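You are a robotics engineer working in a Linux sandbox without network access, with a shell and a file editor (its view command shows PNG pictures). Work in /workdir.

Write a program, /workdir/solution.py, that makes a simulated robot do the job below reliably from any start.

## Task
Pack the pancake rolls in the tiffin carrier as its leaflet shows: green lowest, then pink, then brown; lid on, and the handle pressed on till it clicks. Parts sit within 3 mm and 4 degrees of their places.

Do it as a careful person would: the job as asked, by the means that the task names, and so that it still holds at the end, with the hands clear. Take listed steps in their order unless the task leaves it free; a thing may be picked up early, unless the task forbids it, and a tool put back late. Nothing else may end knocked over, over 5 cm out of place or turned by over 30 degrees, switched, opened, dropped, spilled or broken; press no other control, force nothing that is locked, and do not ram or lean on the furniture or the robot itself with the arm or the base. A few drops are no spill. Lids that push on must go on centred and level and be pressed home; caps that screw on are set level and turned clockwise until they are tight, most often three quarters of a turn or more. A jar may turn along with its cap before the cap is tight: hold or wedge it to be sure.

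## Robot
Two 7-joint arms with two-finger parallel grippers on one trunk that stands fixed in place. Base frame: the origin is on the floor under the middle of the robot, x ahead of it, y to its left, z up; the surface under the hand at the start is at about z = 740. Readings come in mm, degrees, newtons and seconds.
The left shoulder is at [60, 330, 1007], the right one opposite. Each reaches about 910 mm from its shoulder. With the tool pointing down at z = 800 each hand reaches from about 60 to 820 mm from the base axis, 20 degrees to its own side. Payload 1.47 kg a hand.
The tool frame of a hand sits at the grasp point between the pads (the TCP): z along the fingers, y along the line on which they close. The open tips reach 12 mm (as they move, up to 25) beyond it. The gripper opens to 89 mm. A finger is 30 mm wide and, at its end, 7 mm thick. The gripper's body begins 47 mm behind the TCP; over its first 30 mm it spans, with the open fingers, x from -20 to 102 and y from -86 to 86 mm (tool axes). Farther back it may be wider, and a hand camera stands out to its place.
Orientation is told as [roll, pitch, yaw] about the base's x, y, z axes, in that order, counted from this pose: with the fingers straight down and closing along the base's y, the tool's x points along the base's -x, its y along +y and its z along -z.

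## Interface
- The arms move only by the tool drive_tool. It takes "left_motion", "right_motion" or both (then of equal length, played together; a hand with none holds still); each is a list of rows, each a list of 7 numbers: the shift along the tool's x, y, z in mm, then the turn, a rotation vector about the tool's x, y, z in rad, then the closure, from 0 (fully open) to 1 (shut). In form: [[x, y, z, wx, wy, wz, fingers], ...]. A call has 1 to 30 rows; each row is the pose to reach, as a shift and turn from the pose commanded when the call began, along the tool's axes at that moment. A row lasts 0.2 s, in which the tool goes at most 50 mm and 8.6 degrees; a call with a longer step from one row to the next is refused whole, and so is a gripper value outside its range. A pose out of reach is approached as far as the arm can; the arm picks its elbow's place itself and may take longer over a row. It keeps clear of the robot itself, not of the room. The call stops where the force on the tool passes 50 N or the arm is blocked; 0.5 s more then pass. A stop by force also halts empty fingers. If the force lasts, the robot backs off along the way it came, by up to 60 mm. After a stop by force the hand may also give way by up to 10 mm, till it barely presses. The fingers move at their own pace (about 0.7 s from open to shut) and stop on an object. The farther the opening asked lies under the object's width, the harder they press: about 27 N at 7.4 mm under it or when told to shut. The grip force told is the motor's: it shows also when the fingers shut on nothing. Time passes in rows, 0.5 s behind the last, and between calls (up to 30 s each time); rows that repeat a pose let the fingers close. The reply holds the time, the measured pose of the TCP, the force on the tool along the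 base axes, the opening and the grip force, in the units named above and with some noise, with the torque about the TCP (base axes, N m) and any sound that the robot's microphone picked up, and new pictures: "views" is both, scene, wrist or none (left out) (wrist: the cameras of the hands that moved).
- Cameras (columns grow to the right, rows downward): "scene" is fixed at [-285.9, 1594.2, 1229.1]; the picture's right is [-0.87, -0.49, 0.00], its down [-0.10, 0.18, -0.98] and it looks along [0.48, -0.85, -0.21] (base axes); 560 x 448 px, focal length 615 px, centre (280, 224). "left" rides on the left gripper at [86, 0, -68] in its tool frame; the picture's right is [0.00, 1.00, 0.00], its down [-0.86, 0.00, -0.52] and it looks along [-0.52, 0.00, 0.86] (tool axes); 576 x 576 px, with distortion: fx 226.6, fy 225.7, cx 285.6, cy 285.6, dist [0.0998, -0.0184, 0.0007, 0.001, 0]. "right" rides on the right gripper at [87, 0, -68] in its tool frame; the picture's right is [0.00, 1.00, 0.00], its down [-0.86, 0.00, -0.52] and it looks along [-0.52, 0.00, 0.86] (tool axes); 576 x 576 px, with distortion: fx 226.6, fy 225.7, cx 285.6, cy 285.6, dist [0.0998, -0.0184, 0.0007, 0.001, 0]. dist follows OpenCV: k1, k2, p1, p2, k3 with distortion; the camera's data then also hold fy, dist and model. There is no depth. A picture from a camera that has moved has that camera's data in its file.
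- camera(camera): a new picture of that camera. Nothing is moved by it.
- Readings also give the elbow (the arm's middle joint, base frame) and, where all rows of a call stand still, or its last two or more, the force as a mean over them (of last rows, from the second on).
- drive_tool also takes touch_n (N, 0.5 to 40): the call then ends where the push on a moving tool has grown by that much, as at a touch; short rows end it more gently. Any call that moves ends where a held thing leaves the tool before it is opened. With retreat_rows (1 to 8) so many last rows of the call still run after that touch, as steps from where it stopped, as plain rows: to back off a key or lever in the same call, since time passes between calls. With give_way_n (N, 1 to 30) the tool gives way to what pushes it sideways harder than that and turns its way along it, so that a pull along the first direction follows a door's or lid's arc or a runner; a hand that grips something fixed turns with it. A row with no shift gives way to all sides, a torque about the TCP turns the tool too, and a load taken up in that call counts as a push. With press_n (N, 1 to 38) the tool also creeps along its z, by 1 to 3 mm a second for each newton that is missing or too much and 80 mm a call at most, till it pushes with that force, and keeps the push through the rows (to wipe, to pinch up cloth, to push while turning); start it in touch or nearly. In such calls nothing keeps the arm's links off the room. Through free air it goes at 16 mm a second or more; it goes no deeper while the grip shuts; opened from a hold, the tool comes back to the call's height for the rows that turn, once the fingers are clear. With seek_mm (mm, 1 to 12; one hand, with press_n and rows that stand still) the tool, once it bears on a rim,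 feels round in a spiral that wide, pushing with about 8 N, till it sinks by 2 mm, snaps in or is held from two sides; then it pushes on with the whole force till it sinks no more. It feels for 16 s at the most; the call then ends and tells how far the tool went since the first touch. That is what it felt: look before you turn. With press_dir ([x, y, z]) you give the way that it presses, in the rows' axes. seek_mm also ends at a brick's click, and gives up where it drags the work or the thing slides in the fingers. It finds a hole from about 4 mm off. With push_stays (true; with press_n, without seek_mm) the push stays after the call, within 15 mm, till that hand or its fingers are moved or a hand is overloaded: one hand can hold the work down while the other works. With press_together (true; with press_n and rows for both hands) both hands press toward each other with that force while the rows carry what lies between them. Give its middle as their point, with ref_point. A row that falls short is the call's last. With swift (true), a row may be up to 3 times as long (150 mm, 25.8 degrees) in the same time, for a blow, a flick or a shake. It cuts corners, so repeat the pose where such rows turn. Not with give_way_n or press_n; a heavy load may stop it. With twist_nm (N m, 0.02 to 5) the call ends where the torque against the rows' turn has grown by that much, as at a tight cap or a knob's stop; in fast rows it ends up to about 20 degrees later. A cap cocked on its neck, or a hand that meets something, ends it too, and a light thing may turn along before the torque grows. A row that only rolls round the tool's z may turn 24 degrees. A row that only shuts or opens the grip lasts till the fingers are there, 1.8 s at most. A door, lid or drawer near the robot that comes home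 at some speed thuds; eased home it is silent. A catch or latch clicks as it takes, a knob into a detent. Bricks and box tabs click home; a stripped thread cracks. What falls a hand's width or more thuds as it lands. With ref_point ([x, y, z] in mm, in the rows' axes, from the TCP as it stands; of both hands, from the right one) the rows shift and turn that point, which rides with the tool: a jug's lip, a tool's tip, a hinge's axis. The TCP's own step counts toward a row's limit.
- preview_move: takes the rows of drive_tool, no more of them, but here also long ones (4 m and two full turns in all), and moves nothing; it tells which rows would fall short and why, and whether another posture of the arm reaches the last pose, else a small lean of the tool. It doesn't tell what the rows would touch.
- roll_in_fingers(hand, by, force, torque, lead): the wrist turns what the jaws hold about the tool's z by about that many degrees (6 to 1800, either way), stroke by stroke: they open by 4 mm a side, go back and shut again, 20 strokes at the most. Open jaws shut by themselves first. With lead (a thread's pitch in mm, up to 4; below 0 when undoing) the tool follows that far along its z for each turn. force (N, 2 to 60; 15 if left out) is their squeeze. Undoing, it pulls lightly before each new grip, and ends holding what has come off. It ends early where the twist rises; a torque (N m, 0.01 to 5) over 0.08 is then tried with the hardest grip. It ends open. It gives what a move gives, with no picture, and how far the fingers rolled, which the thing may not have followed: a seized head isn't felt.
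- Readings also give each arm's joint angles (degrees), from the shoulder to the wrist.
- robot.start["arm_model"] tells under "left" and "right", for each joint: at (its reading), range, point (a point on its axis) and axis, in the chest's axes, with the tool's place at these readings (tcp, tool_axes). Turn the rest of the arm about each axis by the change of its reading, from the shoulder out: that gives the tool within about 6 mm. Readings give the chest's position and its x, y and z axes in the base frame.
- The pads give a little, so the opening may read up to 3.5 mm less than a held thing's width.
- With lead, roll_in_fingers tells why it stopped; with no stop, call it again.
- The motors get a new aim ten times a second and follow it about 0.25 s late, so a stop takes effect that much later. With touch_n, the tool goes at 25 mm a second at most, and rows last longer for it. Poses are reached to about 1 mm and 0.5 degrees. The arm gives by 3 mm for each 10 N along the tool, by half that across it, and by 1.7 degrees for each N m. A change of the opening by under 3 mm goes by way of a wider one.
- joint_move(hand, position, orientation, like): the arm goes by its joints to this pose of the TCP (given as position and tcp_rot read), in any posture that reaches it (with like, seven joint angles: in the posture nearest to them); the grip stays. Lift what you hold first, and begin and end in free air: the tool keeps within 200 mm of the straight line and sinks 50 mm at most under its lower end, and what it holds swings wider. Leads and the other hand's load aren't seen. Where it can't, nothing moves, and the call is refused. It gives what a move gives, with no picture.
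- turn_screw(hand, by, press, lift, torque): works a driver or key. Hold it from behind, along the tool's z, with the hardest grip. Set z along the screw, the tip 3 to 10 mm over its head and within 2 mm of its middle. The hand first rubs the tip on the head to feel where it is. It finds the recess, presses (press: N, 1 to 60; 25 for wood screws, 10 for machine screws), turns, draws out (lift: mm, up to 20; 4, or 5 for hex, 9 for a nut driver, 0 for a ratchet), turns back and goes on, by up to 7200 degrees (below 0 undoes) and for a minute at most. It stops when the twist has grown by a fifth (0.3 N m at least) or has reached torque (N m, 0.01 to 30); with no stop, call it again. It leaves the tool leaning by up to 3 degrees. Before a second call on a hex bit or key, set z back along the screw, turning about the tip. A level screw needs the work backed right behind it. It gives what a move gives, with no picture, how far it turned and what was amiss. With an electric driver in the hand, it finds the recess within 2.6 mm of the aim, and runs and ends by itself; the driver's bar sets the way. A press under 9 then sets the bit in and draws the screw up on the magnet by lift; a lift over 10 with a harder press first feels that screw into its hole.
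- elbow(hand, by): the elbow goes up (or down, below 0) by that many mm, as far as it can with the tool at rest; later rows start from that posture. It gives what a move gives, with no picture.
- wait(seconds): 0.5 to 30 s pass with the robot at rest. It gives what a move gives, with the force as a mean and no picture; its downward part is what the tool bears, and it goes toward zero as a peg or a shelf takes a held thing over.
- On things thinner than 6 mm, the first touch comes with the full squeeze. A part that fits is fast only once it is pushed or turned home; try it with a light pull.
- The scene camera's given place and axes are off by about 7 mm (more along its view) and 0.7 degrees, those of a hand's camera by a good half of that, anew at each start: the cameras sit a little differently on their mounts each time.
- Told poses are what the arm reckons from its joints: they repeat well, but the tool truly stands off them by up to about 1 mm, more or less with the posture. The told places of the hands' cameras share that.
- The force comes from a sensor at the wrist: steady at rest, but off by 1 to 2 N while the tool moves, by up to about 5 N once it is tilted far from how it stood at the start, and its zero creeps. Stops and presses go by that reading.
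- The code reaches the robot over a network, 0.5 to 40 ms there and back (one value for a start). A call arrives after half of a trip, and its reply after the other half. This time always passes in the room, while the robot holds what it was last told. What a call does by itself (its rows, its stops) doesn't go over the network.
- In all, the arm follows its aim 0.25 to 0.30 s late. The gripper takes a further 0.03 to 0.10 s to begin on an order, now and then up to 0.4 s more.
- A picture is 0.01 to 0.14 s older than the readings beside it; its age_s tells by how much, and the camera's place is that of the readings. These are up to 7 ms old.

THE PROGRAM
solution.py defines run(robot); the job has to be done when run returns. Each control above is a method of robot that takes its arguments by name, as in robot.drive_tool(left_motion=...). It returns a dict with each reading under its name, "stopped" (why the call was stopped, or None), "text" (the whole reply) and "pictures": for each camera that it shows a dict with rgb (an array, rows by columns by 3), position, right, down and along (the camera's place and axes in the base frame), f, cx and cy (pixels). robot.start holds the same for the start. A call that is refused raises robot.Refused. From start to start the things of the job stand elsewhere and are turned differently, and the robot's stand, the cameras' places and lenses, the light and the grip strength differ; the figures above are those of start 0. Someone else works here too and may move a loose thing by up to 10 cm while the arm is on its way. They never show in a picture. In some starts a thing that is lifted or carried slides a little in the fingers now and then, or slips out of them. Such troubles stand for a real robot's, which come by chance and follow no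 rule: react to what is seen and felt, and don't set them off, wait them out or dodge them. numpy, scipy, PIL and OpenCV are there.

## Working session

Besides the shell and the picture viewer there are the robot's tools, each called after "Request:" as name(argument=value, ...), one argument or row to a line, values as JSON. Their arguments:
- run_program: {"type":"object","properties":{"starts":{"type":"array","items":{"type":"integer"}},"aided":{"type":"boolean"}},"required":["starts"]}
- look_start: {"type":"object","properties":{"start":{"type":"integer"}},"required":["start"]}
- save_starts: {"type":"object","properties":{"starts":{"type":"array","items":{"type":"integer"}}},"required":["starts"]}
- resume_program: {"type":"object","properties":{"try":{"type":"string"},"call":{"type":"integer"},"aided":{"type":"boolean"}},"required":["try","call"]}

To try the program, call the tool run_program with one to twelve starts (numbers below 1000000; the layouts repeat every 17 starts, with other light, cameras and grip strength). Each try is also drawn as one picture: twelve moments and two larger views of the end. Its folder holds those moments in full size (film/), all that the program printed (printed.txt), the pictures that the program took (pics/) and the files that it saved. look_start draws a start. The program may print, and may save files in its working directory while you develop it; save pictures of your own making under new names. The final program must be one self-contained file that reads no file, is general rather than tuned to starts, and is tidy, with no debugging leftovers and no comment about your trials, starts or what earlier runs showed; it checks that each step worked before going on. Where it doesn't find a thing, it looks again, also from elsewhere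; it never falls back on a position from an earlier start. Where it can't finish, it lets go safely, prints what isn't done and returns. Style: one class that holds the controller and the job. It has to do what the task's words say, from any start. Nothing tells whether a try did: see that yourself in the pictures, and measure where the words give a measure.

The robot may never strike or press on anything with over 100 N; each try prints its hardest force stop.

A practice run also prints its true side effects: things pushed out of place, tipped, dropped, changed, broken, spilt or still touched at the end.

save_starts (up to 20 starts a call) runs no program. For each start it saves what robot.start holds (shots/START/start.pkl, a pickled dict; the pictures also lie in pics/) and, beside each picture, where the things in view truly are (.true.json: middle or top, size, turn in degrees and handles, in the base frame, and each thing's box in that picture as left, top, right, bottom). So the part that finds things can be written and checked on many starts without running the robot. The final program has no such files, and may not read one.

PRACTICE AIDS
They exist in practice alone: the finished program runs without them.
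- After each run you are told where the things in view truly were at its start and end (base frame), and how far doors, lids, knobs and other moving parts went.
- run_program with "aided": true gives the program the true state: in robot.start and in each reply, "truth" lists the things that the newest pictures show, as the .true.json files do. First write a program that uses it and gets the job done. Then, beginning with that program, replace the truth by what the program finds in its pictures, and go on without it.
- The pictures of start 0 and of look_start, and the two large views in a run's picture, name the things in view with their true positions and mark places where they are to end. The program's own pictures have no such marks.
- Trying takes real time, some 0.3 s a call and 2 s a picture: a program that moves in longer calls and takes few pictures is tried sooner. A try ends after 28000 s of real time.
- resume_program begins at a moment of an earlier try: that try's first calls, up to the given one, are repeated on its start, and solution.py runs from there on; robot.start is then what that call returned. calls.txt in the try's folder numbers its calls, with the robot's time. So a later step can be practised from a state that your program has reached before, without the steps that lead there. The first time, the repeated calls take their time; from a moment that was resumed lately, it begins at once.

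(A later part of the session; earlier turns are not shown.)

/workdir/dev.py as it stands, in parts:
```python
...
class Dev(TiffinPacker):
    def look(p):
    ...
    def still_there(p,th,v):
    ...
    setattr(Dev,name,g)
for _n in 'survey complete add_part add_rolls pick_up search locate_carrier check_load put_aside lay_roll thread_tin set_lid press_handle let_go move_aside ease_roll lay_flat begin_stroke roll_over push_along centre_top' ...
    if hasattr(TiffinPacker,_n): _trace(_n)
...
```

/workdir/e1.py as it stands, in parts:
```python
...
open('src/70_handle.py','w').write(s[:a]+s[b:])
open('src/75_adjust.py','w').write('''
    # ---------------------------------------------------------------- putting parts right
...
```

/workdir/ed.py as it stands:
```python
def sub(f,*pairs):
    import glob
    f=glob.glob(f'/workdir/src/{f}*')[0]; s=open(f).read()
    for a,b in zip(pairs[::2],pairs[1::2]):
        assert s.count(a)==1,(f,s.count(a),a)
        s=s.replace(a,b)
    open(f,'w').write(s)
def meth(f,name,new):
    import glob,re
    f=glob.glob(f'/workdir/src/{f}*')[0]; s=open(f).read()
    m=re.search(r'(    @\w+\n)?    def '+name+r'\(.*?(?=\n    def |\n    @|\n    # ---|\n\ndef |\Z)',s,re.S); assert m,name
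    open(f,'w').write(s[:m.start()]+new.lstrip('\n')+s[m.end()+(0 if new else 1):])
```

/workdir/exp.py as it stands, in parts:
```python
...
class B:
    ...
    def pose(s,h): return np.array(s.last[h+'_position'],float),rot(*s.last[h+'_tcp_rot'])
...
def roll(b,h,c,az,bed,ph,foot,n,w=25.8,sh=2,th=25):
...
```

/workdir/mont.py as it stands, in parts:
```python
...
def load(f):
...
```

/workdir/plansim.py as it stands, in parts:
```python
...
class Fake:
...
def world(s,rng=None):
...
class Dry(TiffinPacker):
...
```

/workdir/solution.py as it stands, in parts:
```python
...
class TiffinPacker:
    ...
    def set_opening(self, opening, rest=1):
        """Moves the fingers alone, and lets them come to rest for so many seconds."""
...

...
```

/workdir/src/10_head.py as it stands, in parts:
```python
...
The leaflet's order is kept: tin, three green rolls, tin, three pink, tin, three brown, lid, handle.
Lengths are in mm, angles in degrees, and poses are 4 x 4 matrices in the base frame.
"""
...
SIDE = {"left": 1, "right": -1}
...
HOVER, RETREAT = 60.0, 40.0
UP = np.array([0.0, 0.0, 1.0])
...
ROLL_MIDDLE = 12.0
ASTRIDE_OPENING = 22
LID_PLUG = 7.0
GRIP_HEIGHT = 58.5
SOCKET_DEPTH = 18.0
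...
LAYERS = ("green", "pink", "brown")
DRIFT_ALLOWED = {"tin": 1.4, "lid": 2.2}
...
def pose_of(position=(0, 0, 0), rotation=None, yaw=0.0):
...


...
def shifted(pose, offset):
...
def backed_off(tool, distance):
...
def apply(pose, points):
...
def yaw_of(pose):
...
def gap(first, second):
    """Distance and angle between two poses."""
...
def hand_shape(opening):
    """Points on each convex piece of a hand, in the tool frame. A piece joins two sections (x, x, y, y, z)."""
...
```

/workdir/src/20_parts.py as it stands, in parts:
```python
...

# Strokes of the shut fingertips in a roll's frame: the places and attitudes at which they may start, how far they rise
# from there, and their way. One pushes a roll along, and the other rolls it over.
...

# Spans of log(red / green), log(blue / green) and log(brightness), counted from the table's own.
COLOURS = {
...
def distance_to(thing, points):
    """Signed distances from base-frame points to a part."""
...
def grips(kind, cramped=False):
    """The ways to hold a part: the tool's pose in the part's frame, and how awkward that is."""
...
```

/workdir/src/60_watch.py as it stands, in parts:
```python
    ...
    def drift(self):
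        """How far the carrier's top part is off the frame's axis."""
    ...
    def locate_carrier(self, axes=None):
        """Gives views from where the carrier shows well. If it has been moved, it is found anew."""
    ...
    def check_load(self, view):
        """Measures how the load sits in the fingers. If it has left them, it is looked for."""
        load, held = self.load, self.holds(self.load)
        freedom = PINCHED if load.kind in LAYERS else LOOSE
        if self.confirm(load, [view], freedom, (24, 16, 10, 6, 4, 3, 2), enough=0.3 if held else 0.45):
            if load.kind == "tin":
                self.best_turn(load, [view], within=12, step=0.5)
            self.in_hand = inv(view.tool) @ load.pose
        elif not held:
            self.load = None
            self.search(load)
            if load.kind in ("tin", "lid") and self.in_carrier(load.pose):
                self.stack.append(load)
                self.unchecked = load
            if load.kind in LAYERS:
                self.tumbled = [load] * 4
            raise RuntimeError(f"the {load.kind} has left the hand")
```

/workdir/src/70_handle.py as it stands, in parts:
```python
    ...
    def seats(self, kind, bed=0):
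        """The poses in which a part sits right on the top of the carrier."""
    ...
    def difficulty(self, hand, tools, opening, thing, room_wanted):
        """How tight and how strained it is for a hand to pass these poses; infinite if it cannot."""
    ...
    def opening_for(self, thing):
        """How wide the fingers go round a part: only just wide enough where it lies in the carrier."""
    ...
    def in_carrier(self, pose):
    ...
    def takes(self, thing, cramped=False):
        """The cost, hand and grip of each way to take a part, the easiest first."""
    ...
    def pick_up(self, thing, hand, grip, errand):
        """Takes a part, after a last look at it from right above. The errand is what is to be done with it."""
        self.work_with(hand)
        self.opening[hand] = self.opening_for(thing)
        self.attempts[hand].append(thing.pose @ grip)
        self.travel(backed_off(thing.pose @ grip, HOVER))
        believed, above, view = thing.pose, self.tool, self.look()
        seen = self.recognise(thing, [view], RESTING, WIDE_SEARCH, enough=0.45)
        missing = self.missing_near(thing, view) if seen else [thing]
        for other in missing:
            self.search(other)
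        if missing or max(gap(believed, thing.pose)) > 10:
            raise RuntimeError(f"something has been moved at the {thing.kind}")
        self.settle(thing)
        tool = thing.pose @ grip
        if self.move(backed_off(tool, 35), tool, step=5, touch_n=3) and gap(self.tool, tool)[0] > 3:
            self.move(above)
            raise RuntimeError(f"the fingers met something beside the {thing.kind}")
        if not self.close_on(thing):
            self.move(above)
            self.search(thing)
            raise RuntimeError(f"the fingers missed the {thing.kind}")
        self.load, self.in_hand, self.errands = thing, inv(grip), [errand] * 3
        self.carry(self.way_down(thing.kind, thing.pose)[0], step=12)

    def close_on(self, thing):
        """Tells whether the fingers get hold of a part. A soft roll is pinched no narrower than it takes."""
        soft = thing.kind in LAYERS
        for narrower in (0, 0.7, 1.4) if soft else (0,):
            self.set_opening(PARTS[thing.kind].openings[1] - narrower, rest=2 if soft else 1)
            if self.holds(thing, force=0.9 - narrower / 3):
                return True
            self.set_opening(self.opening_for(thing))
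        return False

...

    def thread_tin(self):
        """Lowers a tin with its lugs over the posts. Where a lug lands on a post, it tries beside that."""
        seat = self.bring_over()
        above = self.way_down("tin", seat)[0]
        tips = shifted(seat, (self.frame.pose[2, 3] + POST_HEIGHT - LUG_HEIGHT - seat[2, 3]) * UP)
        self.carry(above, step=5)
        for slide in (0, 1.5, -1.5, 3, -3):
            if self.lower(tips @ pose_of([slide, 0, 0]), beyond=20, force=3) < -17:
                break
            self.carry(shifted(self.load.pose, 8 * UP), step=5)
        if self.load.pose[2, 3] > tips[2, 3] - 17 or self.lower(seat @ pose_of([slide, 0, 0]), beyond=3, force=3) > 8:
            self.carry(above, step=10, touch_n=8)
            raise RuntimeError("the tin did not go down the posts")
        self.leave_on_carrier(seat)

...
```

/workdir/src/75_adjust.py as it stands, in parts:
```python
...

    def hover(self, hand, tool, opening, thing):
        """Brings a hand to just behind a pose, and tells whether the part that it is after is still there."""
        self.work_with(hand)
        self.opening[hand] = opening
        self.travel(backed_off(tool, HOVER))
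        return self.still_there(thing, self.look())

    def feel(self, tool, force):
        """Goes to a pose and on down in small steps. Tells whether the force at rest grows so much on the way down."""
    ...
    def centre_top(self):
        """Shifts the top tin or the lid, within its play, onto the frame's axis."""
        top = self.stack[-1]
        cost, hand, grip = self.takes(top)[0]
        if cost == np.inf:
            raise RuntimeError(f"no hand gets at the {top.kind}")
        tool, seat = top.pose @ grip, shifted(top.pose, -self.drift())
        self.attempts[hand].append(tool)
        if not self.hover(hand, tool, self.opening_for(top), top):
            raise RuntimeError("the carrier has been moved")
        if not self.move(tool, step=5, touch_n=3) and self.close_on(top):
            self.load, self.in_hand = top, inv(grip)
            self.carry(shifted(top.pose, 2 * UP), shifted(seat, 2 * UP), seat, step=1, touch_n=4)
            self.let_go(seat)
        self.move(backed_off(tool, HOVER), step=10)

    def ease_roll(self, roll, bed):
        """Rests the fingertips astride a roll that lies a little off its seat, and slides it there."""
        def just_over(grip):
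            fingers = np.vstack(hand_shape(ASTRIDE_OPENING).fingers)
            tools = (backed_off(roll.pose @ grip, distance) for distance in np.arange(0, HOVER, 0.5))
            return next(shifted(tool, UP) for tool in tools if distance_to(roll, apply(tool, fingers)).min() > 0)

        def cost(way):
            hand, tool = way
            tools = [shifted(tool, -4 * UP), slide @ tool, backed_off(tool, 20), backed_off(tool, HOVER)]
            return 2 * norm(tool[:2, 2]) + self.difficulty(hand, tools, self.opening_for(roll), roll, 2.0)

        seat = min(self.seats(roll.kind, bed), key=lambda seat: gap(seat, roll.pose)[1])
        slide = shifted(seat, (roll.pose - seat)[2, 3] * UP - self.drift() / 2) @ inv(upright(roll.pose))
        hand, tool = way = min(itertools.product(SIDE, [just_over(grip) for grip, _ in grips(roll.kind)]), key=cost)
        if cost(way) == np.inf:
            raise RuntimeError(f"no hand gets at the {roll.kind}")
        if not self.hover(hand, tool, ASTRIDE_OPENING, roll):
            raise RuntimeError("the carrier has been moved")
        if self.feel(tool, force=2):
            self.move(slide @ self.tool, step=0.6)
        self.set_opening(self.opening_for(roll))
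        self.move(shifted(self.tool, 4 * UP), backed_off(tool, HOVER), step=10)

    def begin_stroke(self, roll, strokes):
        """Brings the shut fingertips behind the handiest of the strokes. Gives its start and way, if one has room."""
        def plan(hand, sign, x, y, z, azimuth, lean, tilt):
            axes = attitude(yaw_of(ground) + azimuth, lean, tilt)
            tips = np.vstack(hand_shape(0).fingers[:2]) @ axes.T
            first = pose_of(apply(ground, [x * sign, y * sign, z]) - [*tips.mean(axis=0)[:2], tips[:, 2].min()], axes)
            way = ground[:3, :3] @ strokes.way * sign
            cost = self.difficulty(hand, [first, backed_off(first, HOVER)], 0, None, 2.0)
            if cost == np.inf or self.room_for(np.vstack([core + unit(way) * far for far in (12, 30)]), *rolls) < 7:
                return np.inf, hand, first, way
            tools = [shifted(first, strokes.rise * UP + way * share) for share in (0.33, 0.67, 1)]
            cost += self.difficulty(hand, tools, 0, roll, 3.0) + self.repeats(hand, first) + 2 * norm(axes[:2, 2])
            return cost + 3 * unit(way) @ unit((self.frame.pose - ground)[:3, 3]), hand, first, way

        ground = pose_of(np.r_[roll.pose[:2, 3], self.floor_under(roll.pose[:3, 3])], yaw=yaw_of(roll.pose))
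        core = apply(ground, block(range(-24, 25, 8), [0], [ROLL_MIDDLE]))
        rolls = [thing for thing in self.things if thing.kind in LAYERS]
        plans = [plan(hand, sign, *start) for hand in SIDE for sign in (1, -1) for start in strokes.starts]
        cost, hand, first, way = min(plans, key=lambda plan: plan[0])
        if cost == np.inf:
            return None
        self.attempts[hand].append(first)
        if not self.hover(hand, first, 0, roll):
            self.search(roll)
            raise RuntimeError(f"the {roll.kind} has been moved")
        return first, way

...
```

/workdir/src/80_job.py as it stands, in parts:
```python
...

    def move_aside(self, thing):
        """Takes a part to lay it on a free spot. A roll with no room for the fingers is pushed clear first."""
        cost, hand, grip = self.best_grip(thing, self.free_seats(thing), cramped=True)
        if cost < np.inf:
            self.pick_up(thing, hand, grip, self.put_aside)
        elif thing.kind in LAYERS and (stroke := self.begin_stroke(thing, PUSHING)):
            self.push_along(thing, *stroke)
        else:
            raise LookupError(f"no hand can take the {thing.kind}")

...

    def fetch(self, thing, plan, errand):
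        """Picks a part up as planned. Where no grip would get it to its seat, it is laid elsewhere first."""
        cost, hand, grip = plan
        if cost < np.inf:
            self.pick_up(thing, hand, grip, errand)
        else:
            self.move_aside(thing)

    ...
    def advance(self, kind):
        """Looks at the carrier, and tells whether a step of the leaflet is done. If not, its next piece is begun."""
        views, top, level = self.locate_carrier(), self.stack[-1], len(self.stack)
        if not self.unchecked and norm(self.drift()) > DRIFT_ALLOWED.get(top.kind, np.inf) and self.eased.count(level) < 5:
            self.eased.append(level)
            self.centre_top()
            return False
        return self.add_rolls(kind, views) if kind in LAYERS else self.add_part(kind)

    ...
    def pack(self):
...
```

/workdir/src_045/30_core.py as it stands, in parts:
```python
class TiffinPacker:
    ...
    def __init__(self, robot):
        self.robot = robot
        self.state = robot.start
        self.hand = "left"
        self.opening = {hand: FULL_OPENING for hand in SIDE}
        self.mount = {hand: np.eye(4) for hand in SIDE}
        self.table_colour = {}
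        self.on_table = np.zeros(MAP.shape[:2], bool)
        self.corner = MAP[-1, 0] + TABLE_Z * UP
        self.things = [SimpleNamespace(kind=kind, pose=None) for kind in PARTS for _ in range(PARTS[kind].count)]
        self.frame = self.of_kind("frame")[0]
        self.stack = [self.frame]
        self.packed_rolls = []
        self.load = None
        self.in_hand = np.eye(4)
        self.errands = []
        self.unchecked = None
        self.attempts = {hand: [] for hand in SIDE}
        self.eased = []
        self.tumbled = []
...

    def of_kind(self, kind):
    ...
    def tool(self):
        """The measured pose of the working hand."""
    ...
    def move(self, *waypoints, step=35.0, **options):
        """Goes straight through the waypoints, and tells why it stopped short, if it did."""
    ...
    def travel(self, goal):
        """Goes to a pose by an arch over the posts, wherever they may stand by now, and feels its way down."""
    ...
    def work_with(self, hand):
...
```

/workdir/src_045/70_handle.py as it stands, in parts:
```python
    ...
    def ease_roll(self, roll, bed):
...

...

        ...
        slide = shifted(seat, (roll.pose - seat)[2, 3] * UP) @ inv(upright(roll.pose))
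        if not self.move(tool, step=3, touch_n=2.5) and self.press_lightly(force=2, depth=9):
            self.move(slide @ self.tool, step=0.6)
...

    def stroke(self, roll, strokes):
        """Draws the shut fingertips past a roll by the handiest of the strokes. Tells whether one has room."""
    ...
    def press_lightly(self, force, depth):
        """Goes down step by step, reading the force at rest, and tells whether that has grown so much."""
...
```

View /tmp/a.png

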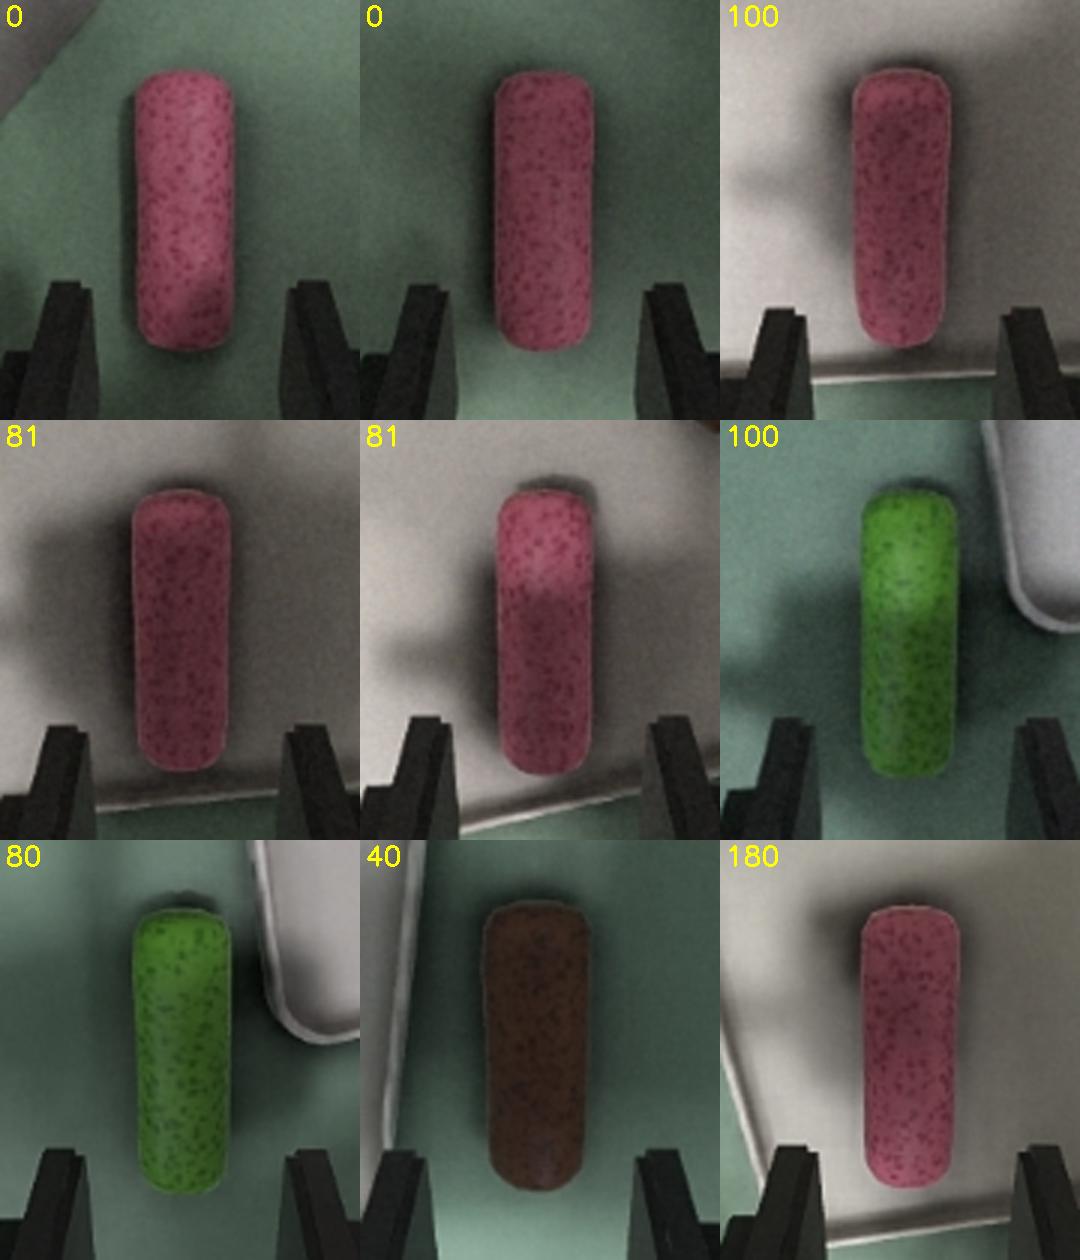

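```bash
cd /workdir && cat > e2.py <<'E'
from ed import *
old=open('src_045/70_handle.py').read()
stroke=old[old.index('    def stroke('):old.index('    def thread_tin')].rstrip('\n')+'\n'
s=open('src/75_adjust.py').read()
s=s[:s.index('    def begin_stroke')]+stroke
open('src/75_adjust.py','w').write(s)
meth('75','feel','')
meth('75','hover','''
    def hover(self, hand, tool, opening, thing):
        """Brings a hand to a pose over a part, and tells whether that is still there."""
        self.work_with(hand)
        self.opening[hand] = opening
        self.travel(tool)
        return self.still_there(thing, self.look())
''')
sub('75','self.hover(hand, tool, self.opening_for(top), top)','self.hover(hand, backed_off(tool, HOVER), self.opening_for(top), top)',
'self.hover(hand, tool, ASTRIDE_OPENING, roll)','self.hover(hand, backed_off(tool, HOVER), ASTRIDE_OPENING, roll)',
'        if self.feel(tool, force=2):','        if not self.move(tool, step=3, touch_n=2.5) and self.press_lightly(force=2, depth=9):',
'''        self.work_with(hand)
        self.opening[hand] = 0
        self.attempts[hand].append(first)
        self.travel(shifted(first, HOVER * UP))
        if not self.still_there(roll, self.look()):
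''','''        self.attempts[hand].append(first)
        if not self.hover(hand, shifted(first, HOVER * UP), 0, roll):
''')
old=open('src_045/20_parts.py').read(); s=open('src/20_parts.py').read()
s=s[:s.index('# Strokes of')]+old[old.index('# Strokes of'):old.index('# Spans of log')]+s[s.index('# Spans of log'):]
open('src/20_parts.py','w').write(s)
old=open('src_045/80_job.py').read(); s=open('src/80_job.py').read()
s=s[:s.index('    def move_aside')]+old[old.index('    def move_aside'):old.index('    def fetch(')]+s[s.index('    def fetch('):]
open('src/80_job.py','w').write(s)
sub('60','self.tumbled = [load] * 4','self.tumbled, load.pinch = [load] * 2, FIRM_PINCH')
sub('10','ASTRIDE_OPENING = 22\n','ASTRIDE_OPENING = 22\nLIGHT_PINCH, FIRM_PINCH = 0.9, 3.0\n','Lengths are in mm, angles in degrees, and poses','Lengths are in mm, angles in degrees, forces in N, and poses')
sub('30','''[SimpleNamespace(kind=kind, pose=None) for kind in PARTS for _ in range(PARTS[kind].count)]''','''[SimpleNamespace(kind=kind, pose=None, pinch=LIGHT_PINCH)
                       for kind in PARTS for _ in range(PARTS[kind].count)]''')
sub('70','(0, 0.7, 1.4) if soft','(0, 0.7, 1.4, 2.1) if soft','force=0.9 - narrower / 3','force=thing.pinch * (1 - narrower / 3)')
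sub('80','''        views, top, level = self.locate_carrier(), self.stack[-1], len(self.stack)
        if not self.unchecked and norm(self.drift()) > DRIFT_ALLOWED.get(top.kind, np.inf) and self.eased.count(level) < 5:
''','''        views, level = self.locate_carrier(), len(self.stack)
        off_centre = norm(self.drift()) > DRIFT_ALLOWED.get(self.stack[-1].kind, np.inf)
        if off_centre and not self.unchecked and self.eased.count(level) < 5:
''')
E
python3 e2.py && sed -i "s/begin_stroke roll_over push_along/stroke/; /force_way\|def note/d" dev.py && cat src/75_adjust.py && grep -n " w 2[4-9]\.[0-9] [2-9]\." runs/031_start29/log.txt | sed -E "s/ J \[[^]]*\]//; s/ +/ /g" | grep "#4[89]" | head -4; cat plansim2.py
```

```text
    # ---------------------------------------------------------------- putting parts right

    def hover(self, hand, tool, opening, thing):
        """Brings a hand to a pose over a part, and tells whether that is still there."""
        self.work_with(hand)
        self.opening[hand] = opening
        self.travel(tool)
        return self.still_there(thing, self.look())

    def centre_top(self):
        """Shifts the top tin or the lid, within its play, onto the frame's axis."""
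        top = self.stack[-1]
        cost, hand, grip = self.takes(top)[0]
        if cost == np.inf:
            raise RuntimeError(f"no hand gets at the {top.kind}")
        tool, seat = top.pose @ grip, shifted(top.pose, -self.drift())
        self.attempts[hand].append(tool)
        if not self.hover(hand, backed_off(tool, HOVER), self.opening_for(top), top):
            raise RuntimeError("the carrier has been moved")
        if not self.move(tool, step=5, touch_n=3) and self.close_on(top):
            self.load, self.in_hand = top, inv(grip)
            self.carry(shifted(top.pose, 2 * UP), shifted(seat, 2 * UP), seat, step=1, touch_n=4)
            self.let_go(seat)
        self.move(backed_off(tool, HOVER), step=10)

    def ease_roll(self, roll, bed):
        """Rests the fingertips astride a roll that lies a little off its seat, and slides it there."""
        def just_over(grip):
            fingers = np.vstack(hand_shape(ASTRIDE_OPENING).fingers)
            tools = (backed_off(roll.pose @ grip, distance) for distance in np.arange(0, HOVER, 0.5))
            return next(shifted(tool, UP) for tool in tools if distance_to(roll, apply(tool, fingers)).min() > 0)

        def cost(way):
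            hand, tool = way
            tools = [shifted(tool, -4 * UP), slide @ tool, backed_off(tool, 20), backed_off(tool, HOVER)]
            return 2 * norm(tool[:2, 2]) + self.difficulty(hand, tools, self.opening_for(roll), roll, 2.0)

        seat = min(self.seats(roll.kind, bed), key=lambda seat: gap(seat, roll.pose)[1])
        slide = shifted(seat, (roll.pose - seat)[2, 3] * UP - self.drift() / 2) @ inv(upright(roll.pose))
        hand, tool = way = min(itertools.product(SIDE, [just_over(grip) for grip, _ in grips(roll.kind)]), key=cost)
        if cost(way) == np.inf:
            raise RuntimeError(f"no hand gets at the {roll.kind}")
        if not self.hover(hand, backed_off(tool, HOVER), ASTRIDE_OPENING, roll):
            raise RuntimeError("the carrier has been moved")
        if not self.move(tool, step=3, touch_n=2.5) and self.press_lightly(force=2, depth=9):
            self.move(slide @ self.tool, step=0.6)
        self.set_opening(self.opening_for(roll))
        self.move(shifted(self.tool, 4 * UP), backed_off(tool, HOVER), step=10)

    def stroke(self, roll, strokes):
        """Draws the shut fingertips past a roll by the handiest of the strokes. Tells whether one has room."""
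        def plan(hand, sign, x, y, z, azimuth, lean, tilt):
            axes = attitude(yaw_of(ground) + azimuth, lean, tilt)
            tips = np.vstack(hand_shape(0).fingers[:2]) @ axes.T
            first = pose_of(apply(ground, [x * sign, y * sign, z]) - [*tips.mean(axis=0)[:2], tips[:, 2].min()], axes)
            way = ground[:3, :3] @ strokes.way * sign
            cost = self.difficulty(hand, [first, shifted(first, HOVER * UP)], 0, None, 2.0)
            if cost == np.inf or self.room_for(np.vstack([core + unit(way) * far for far in (18, 35)]), *rolls) < 7:
                return np.inf, hand, first, way
            tools = [shifted(first, strokes.rise * UP + way * share) for share in (0.33, 0.67, 1)]
            cost += self.difficulty(hand, tools, 0, roll, 3.0) + self.repeats(hand, first) + 2 * norm(axes[:2, 2])
            return cost + 3 * unit(way) @ unit((self.frame.pose - ground)[:3, 3]), hand, first, way

        ground = pose_of(np.r_[roll.pose[:2, 3], self.floor_under(roll.pose[:3, 3])], yaw=yaw_of(roll.pose))
        core = apply(ground, block(range(-24, 25, 8), [0], [ROLL_MIDDLE]))
        rolls = [thing for thing in self.things if thing.kind in LAYERS]
        plans = [plan(hand, sign, *start) for hand in SIDE for sign in (1, -1) for start in strokes.starts]
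        cost, hand, first, way = min(plans, key=lambda plan: plan[0])
        if cost == np.inf:
            return False
        self.attempts[hand].append(first)
        if not self.hover(hand, shifted(first, HOVER * UP), 0, roll):
            self.search(roll)
            raise RuntimeError(f"the {roll.kind} has been moved")
        drop = ground[2, 3] - self.floor_under(first[:3, 3])
        clear = not self.move(shifted(first, bool(strokes.rise) * (3 - drop) * UP), step=5, touch_n=3)
        if clear and strokes.rise:
            clear = self.press_lightly(force=1, depth=9)
            self.move(shifted(self.tool, (drop + strokes.rise) * UP), step=10)
        if clear:
            self.move(shifted(self.tool, way), step=3, touch_n=5)
        self.move(shifted(self.tool, 30 * UP), step=10)
        self.search(roll)
        return True

    def press_lightly(self, force, depth):
        """Goes down step by step, reading the force at rest, and tells whether that has grown so much."""
        start, pushes = self.tool, []
        for down in np.arange(0, depth, 0.6):
            self.drive([shifted(start, -down * UP)] * 3)
            pushes.append(self.reading("ft_force")[2])
            if pushes[-1] - pushes[0] > force:
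                return True
        return False
876: #494 t875 drive r 6 [606.5 70.1 965.9] [ -0.1 11.9 179.7] F [ 1.3 -0.1 -0.6] w 25.8 2.0 
from plansim import *
class Dry2(Dry):
    def let_go(p,seat):
        l=p.load; super().let_go(seat)
        if l.kind in LAYERS and p.in_carrier(seat): l.pose=seat@pose_of([1,2.6,0])
    def ease_roll(p,roll,bed):
        try: super().ease_roll(roll,bed); p.log.append('e')
        except RuntimeError as e: p.log.append('EASE FAIL %s'%e)
        roll.pose=min(p.seats(roll.kind,bed),key=lambda s:gap(s,roll.pose)[1])
for s in map(int,sys.argv[1:]):
    t0=time.time(); p=Dry2(Fake()); p.things,p.corner=world(s); p.frame=p.of_kind('frame')[0]; p.stack=[p.frame]; p.pics=0; p.cost=-1; p.log=[]
    p.pack(); print(s,[l for l in p.log if l[0] in 'Et'],p.log.count('e'),'t %.0f'%(time.time()-t0),flush=True)
```

```bash
cd /workdir && cat > plansim2.py <<'E'
from plansim import *
class Dry2(Dry):
    def let_go(p,seat):
        l=p.load; super().let_go(seat)
        if l.kind in LAYERS and p.in_carrier(seat): l.pose=seat@pose_of([1,2.6,0])
        if l.kind in ('tin','lid') and l is p.unchecked: l.pose=seat@pose_of([1.7,1.7,0])
    def centre_top(p):
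        c=p.takes(p.stack[-1])[0][0]; p.robot.minw=PARTS[p.stack[-1].kind].openings[2]
        try: super().centre_top(); p.log.append('C%.1f'%c)
        except RuntimeError as e: p.log.append('CENTRE FAIL %s'%e)
    def ease_roll(p,roll,bed):
        try: super().ease_roll(roll,bed); p.log.append('e')
        except RuntimeError as e: p.log.append('EASE FAIL %s %d'%(e,bed))
        roll.pose=min(p.seats(roll.kind,bed),key=lambda s:gap(s,roll.pose)[1])
        if bed==0: p.stack[-1].pose=p.stack[-1].pose@pose_of([1.5,0,0])
for s in map(int,sys.argv[1:]):
    t0=time.time(); p=Dry2(Fake()); p.things,p.corner=world(s); p.frame=p.of_kind('frame')[0]; p.stack=[p.frame]; p.pics=0; p.cost=-1; p.log=[]
    for t in p.things: t.pinch=0.9
    p.pack(); print(s,[l for l in p.log if l[0] in 'EC'],[l.split()[-1] for l in p.log if '/' in l],p.log.count('e'),'t %.0f'%(time.time()-t0),flush=True)
E
export OMP_NUM_THREADS=1 OPENBLAS_NUM_THREADS=1; (timeout 560 python3 plansim2.py 16 0 1 2 3 4 5 6 7 > /tmp/a.txt 2>&1 &) ; timeout 560 python3 plansim2.py 8 9 10 11 12 13 14 15 > /tmp/b.txt 2>&1; sleep 15; cat /tmp/a.txt /tmp/b.txt | grep -v "is packed" | tr -d "'"
```

```text
16 [C0.1, EASE FAIL no hand gets at the green 1, C0.1, C0.0, EASE FAIL no hand gets at the pink 1, C0.2, C0.0, EASE FAIL no hand gets at the brown 1, C0.3, C0.2] [0.1, 1.8, 3.7, 0.9, 0.2, 2.6, 3.6, 1.8, 0.0, 2.6, 4.1, 2.0, 0.2, 1.2] 6 t 41
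0 [C0.0, C0.0, C0.0, C0.0, C0.0, C0.0, C0.0] [0.0, 1.7, 1.6, 0.1, 0.1, 2.3, 1.8, 0.5, 0.0, 1.3, 1.5, 0.2, 0.0, 0.1] 9 t 41
1 [C0.0, C0.1, C0.0, C0.0, C0.0, C0.0, C0.0] [-1.0, 0.1, 1.8, 2.0, 0.1, 0.1, 2.0, 1.4, 0.5, 0.0, 1.4, 2.9, 0.1, 0.0, 0.5] 9 t 49
2 [C0.0, C0.0, C0.0, C0.0, C0.0, C0.0, C0.0] [0.2, 1.8, 2.0, 2.0, 0.1, 1.7, 1.8, 0.1, 0.0, 1.5, 2.3, 0.1, 0.0, 0.1] 9 t 46
3 [C0.0, C0.0, C0.0, C0.0, C0.0, C0.0, C0.0] [0.0, 1.6, 2.0, 0.1, 0.1, 1.6, 1.4, 0.1, 0.0, 1.3, 1.3, 0.1, 0.0, 0.1] 9 t 52
4 [C0.1, C0.1, C0.0, C0.0, C0.0, C0.0, C0.0] [-1.0, 0.2, 1.4, 1.5, 0.1, 0.0, 1.8, 1.4, 0.6, 0.1, 2.2, 2.2, 0.1, 0.0, 0.7] 9 t 51
5 [C0.0, C0.0, C0.0, C0.0, C0.0, C0.0, C0.0] [0.2, 3.1, 1.8, 0.1, 0.0, 1.5, 1.4, 0.3, 0.1, 1.9, 1.6, 0.4, 0.0, 0.4] 9 t 55
8 [C0.0, C0.0, C0.0, C0.0, C0.0, C0.0, C0.0] [0.1, 1.9, 2.4, 0.9, 0.1, 1.6, 1.5, 0.1, 0.0, 1.3, 1.4, 0.1, 0.0, 0.2] 9 t 38
9 [C0.0, C0.0, C0.0, C0.0, C0.0, C0.0, C0.0] [0.0, 1.4, 1.6, 0.3, 0.1, 1.6, 1.8, 0.5, 0.0, 1.3, 1.6, 0.5, 0.0, 0.6] 9 t 34
10 [C0.0, C0.1, C0.0, C0.2, C0.0, C0.3, C0.1] [0.0, 1.7, 1.5, 0.3, 0.0, 1.7, 1.5, 0.3, 1.0, 1.6, 3.5, 0.8, 0.1, 1.4] 9 t 37
11 [C0.0, C0.0, C0.0, C0.0, C0.0, C0.0, C0.0] [-1.0, 0.2, 1.6, 1.6, 0.1, 0.1, 1.8, 1.5, 0.1, 0.0, 1.3, 1.6, 0.5, 0.0, 0.2] 9 t 51
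12 [C0.0, C0.0, C0.0, C0.0, C0.0, C0.0, C0.0] [0.2, 1.6, 1.6, 0.2, 0.1, 1.6, 1.5, 0.1, 0.0, 1.5, 1.3, 0.2, 0.0, 0.2] 9 t 49
13 [C0.0, C0.0, C0.0, C0.0, C0.0, C0.0, C0.0] [0.0, 1.4, 2.4, 0.1, 0.0, 1.5, 2.3, 0.1, 0.0, 1.4, 1.3, 0.1, 0.0, 0.0] 9 t 45
14 [C0.0, C0.0, C0.0, C0.0, C0.0, C0.0, C0.0] [0.0, 1.5, 3.5, 0.4, 0.1, 1.5, 1.5, 0.1, 0.0, 1.4, 1.3, 0.3, 0.0, 0.1] 9 t 53
15 [C0.0, C0.0, C0.0, C0.0, C0.0, C0.0, C0.0] [-1.0, 0.0, 1.5, 1.6, 0.1, 0.0, 1.6, 1.6, 0.4, 0.5, 1.4, 1.3, 0.1, 0.0, 0.2] 9 t 60
```

```bash
cd /workdir && python3 - <<'E'
from ed import *
sub('75','''            hand, tool = way
            tools = [shifted(tool, -4 * UP), slide @ tool, backed_off(tool, 20), backed_off(tool, HOVER)]
            return 2 * norm(tool[:2, 2]) + self.difficulty(hand, tools, self.opening_for(roll), roll, 2.0)
''','''            hand, tool = way
            coming = [shifted(tool, -4 * UP), backed_off(tool, 20), backed_off(tool, HOVER)]
            before, after = (self.difficulty(hand, tools, self.opening_for(roll), roll, 2.0)
                             for tools in (coming, [slide @ tool]))
            return 2 * norm(tool[:2, 2]) + before + min(after, 5)
''')
E
export OMP_NUM_THREADS=1 OPENBLAS_NUM_THREADS=1; sed 's/\[1,2.6,0\]/[-2,-2,0]/' plansim2.py > /tmp/ps3.py; cp /tmp/ps3.py ps3.py; (python3 ps3.py 16 10 > /tmp/b.txt 2>&1 &); python3 plansim2.py 16 7 | grep -v "is packed" | tr -d "'"; sleep 5; cat /tmp/b.txt | grep -v "is packed" | tr -d "'"; tail -4 /tmp/a.txt | tr -d "'"
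```

```text
16 [C0.1, EASE FAIL no hand gets at the green 1, C0.1, C0.0, C0.2, C0.0, EASE FAIL no hand gets at the brown 1, C0.3, C0.2] [0.1, 1.8, 3.7, 0.9, 0.2, 2.6, 3.6, 1.8, 0.0, 2.6, 4.1, 2.0, 0.2, 1.2] 7 t 69
7 [C0.0, C0.1, C0.0, C0.0, C0.0, C0.0, C0.0] [0.0, 1.6, 1.4, 0.1, 0.0, 1.6, 1.8, 0.4, 0.1, 1.5, 1.7, 0.1, 0.0, 1.0] 9 t 46
16 [C0.1, C0.1, C0.0, EASE FAIL no hand gets at the pink 1, C0.2, C0.0, C0.3, C0.2] [0.1, 1.8, 3.7, 0.9, 0.2, 2.6, 3.6, 1.8, 0.0, 2.6, 4.1, 2.0, 0.2, 1.2] 8 t 70
10 [C0.0, C0.1, C0.0, C0.2, C0.0, C0.3, C0.1] [0.0, 1.7, 1.5, 0.3, 0.0, 1.7, 1.5, 0.3, 1.0, 1.6, 3.5, 0.8, 0.1, 1.4] 9 t 41
The carrier is packed.
6 [C0.1, C0.1, C0.0, C0.0, C0.0, C0.0, C0.0] [0.1, 1.5, 1.4, 0.1, 0.1, 1.4, 1.4, 0.1, 0.1, 1.3, 1.3, 0.1, 0.0, 0.6] 9 t 54
The carrier is packed.
7 [C0.0, C0.1, C0.0, C0.0, C0.0, C0.0, C0.0] [0.0, 1.6, 1.4, 0.1, 0.0, 1.6, 1.8, 0.4, 0.1, 1.5, 1.7, 0.1, 0.0, 1.0] 9 t 74
```

```bash
cd /workdir && cat > t22.py <<'E'
from plansim import *
for s in (16,10):
  p=Dry(Fake()); p.things,p.corner=world(s); p.frame=p.of_kind('frame')[0]; p.stack=[p.frame]; print(p.frame.pose[:3,3],yaw_of(p.frame.pose))
  for lv,col in enumerate(LAYERS):
    tin=p.of_kind('tin')[lv]; tin.pose=p.seats('tin')[0]; p.stack.append(tin); roll=p.of_kind(col)[0]; home=roll.pose
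    for bed in (-1,1):
      out=[]
      for off in ((0,0),(2,0),(0,3),(0,-3),(-3,0)):
        roll.pose=shifted(p.seats(col,bed)[0],tin.pose[:3,:3]@[off[0]*bed,off[1],0])
        def just_over(grip):
            fingers = np.vstack(hand_shape(ASTRIDE_OPENING).fingers)
            tools = (backed_off(roll.pose @ grip, distance) for distance in np.arange(0, HOVER, 0.5))
            return next(shifted(tool, UP) for tool in tools if distance_to(roll, apply(tool, fingers)).min() > 0)
        T=[just_over(g) for g,_ in grips(col)]
        out.append([sum(p.difficulty(h,[shifted(t,-4*UP),backed_off(t,20),backed_off(t,HOVER)],o,roll,2.)<99 for h in SIDE for t in T) for o in (29.2,26,22)])
      print(s,lv,bed,np.array(out).tolist())
    roll.pose=home
E
export OMP_NUM_THREADS=1 OPENBLAS_NUM_THREADS=1; python3 t22.py
```

```text
[744.  51. 740.] 178.0
16 0 -1 [[20, 24, 23], [17, 19, 23], [20, 25, 23], [22, 24, 25], [27, 27, 31]]
16 0 1 [[0, 3, 5], [0, 0, 4], [0, 2, 3], [0, 4, 5], [5, 11, 13]]
16 1 -1 [[20, 24, 23], [18, 20, 22], [20, 25, 23], [22, 24, 24], [25, 25, 29]]
16 1 1 [[0, 3, 5], [0, 0, 4], [0, 2, 3], [0, 4, 5], [5, 11, 13]]
16 2 -1 [[23, 23, 23], [22, 22, 22], [24, 24, 24], [22, 22, 22], [25, 25, 25]]
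16 2 1 [[0, 1, 4], [0, 0, 1], [0, 2, 5], [0, 1, 4], [3, 8, 10]]
[723.  63. 740.] 94.0
10 0 -1 [[17, 23, 24], [16, 17, 23], [19, 22, 24], [17, 23, 22], [24, 28, 32]]
10 0 1 [[17, 23, 24], [16, 17, 23], [20, 22, 24], [17, 23, 22], [24, 28, 32]]
10 1 -1 [[16, 22, 23], [15, 16, 22], [18, 21, 23], [16, 22, 21], [23, 27, 31]]
10 1 1 [[17, 23, 24], [16, 17, 23], [20, 22, 24], [17, 23, 22], [24, 27, 30]]
10 2 -1 [[17, 24, 28], [17, 17, 24], [19, 24, 26], [20, 26, 30], [26, 30, 32]]
10 2 1 [[18, 25, 28], [18, 18, 25], [19, 24, 26], [20, 26, 29], [27, 30, 32]]
```

```bash
cd /workdir && python3 - <<'E'
from ed import *
sub('75','''            hand, tool = way
            coming = [shifted(tool, -4 * UP), backed_off(tool, 20), backed_off(tool, HOVER)]
            before, after = (self.difficulty(hand, tools, self.opening_for(roll), roll, 2.0)
                             for tools in (coming, [slide @ tool]))
            return 2 * norm(tool[:2, 2]) + before + min(after, 5)
''','''            hand, tool, release = way
            coming = [shifted(tool, -4 * UP), backed_off(tool, 20), backed_off(tool, HOVER)]
            before, after = (self.difficulty(hand, tools, release, roll, 2.0) for tools in (coming, [slide @ tool]))
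            return 2 * norm(tool[:2, 2]) + before + min(after, 5) - 0.6 * release
''','''        hand, tool = way = min(itertools.product(SIDE, [just_over(grip) for grip, _ in grips(roll.kind)]), key=cost)
''','''        releases = np.linspace(ASTRIDE_OPENING, self.opening_for(roll), 3)
        ways = itertools.product(SIDE, [just_over(grip) for grip, _ in grips(roll.kind)], releases)
        hand, tool, release = way = min(ways, key=cost)
''','''        self.set_opening(self.opening_for(roll))
''','''        self.set_opening(release)
''')
E
export OMP_NUM_THREADS=1 OPENBLAS_NUM_THREADS=1; (python3 ps3.py 16 > /tmp/b.txt 2>&1 &); python3 plansim2.py 16 | tr -d "'"; sleep 5; cat /tmp/b.txt | tr -d "'"; cat src/*.py dev.py > solution.py; python3 -c "import solution"
```

```text
The carrier is packed.
16 [C0.1, C0.1, C0.0, C0.2, C0.0, EASE FAIL no hand gets at the brown 1, C0.3, C0.2] [0.1, 1.8, 3.7, 0.9, 0.2, 2.6, 3.6, 1.8, 0.0, 2.6, 4.1, 2.0, 0.2, 1.2] 8 t 49
The carrier is packed.
16 [C0.1, C0.1, C0.0, C0.2, C0.0, C0.3, C0.2] [0.1, 1.8, 3.7, 0.9, 0.2, 2.6, 3.6, 1.8, 0.0, 2.6, 4.1, 2.0, 0.2, 1.2] 9 t 49
```

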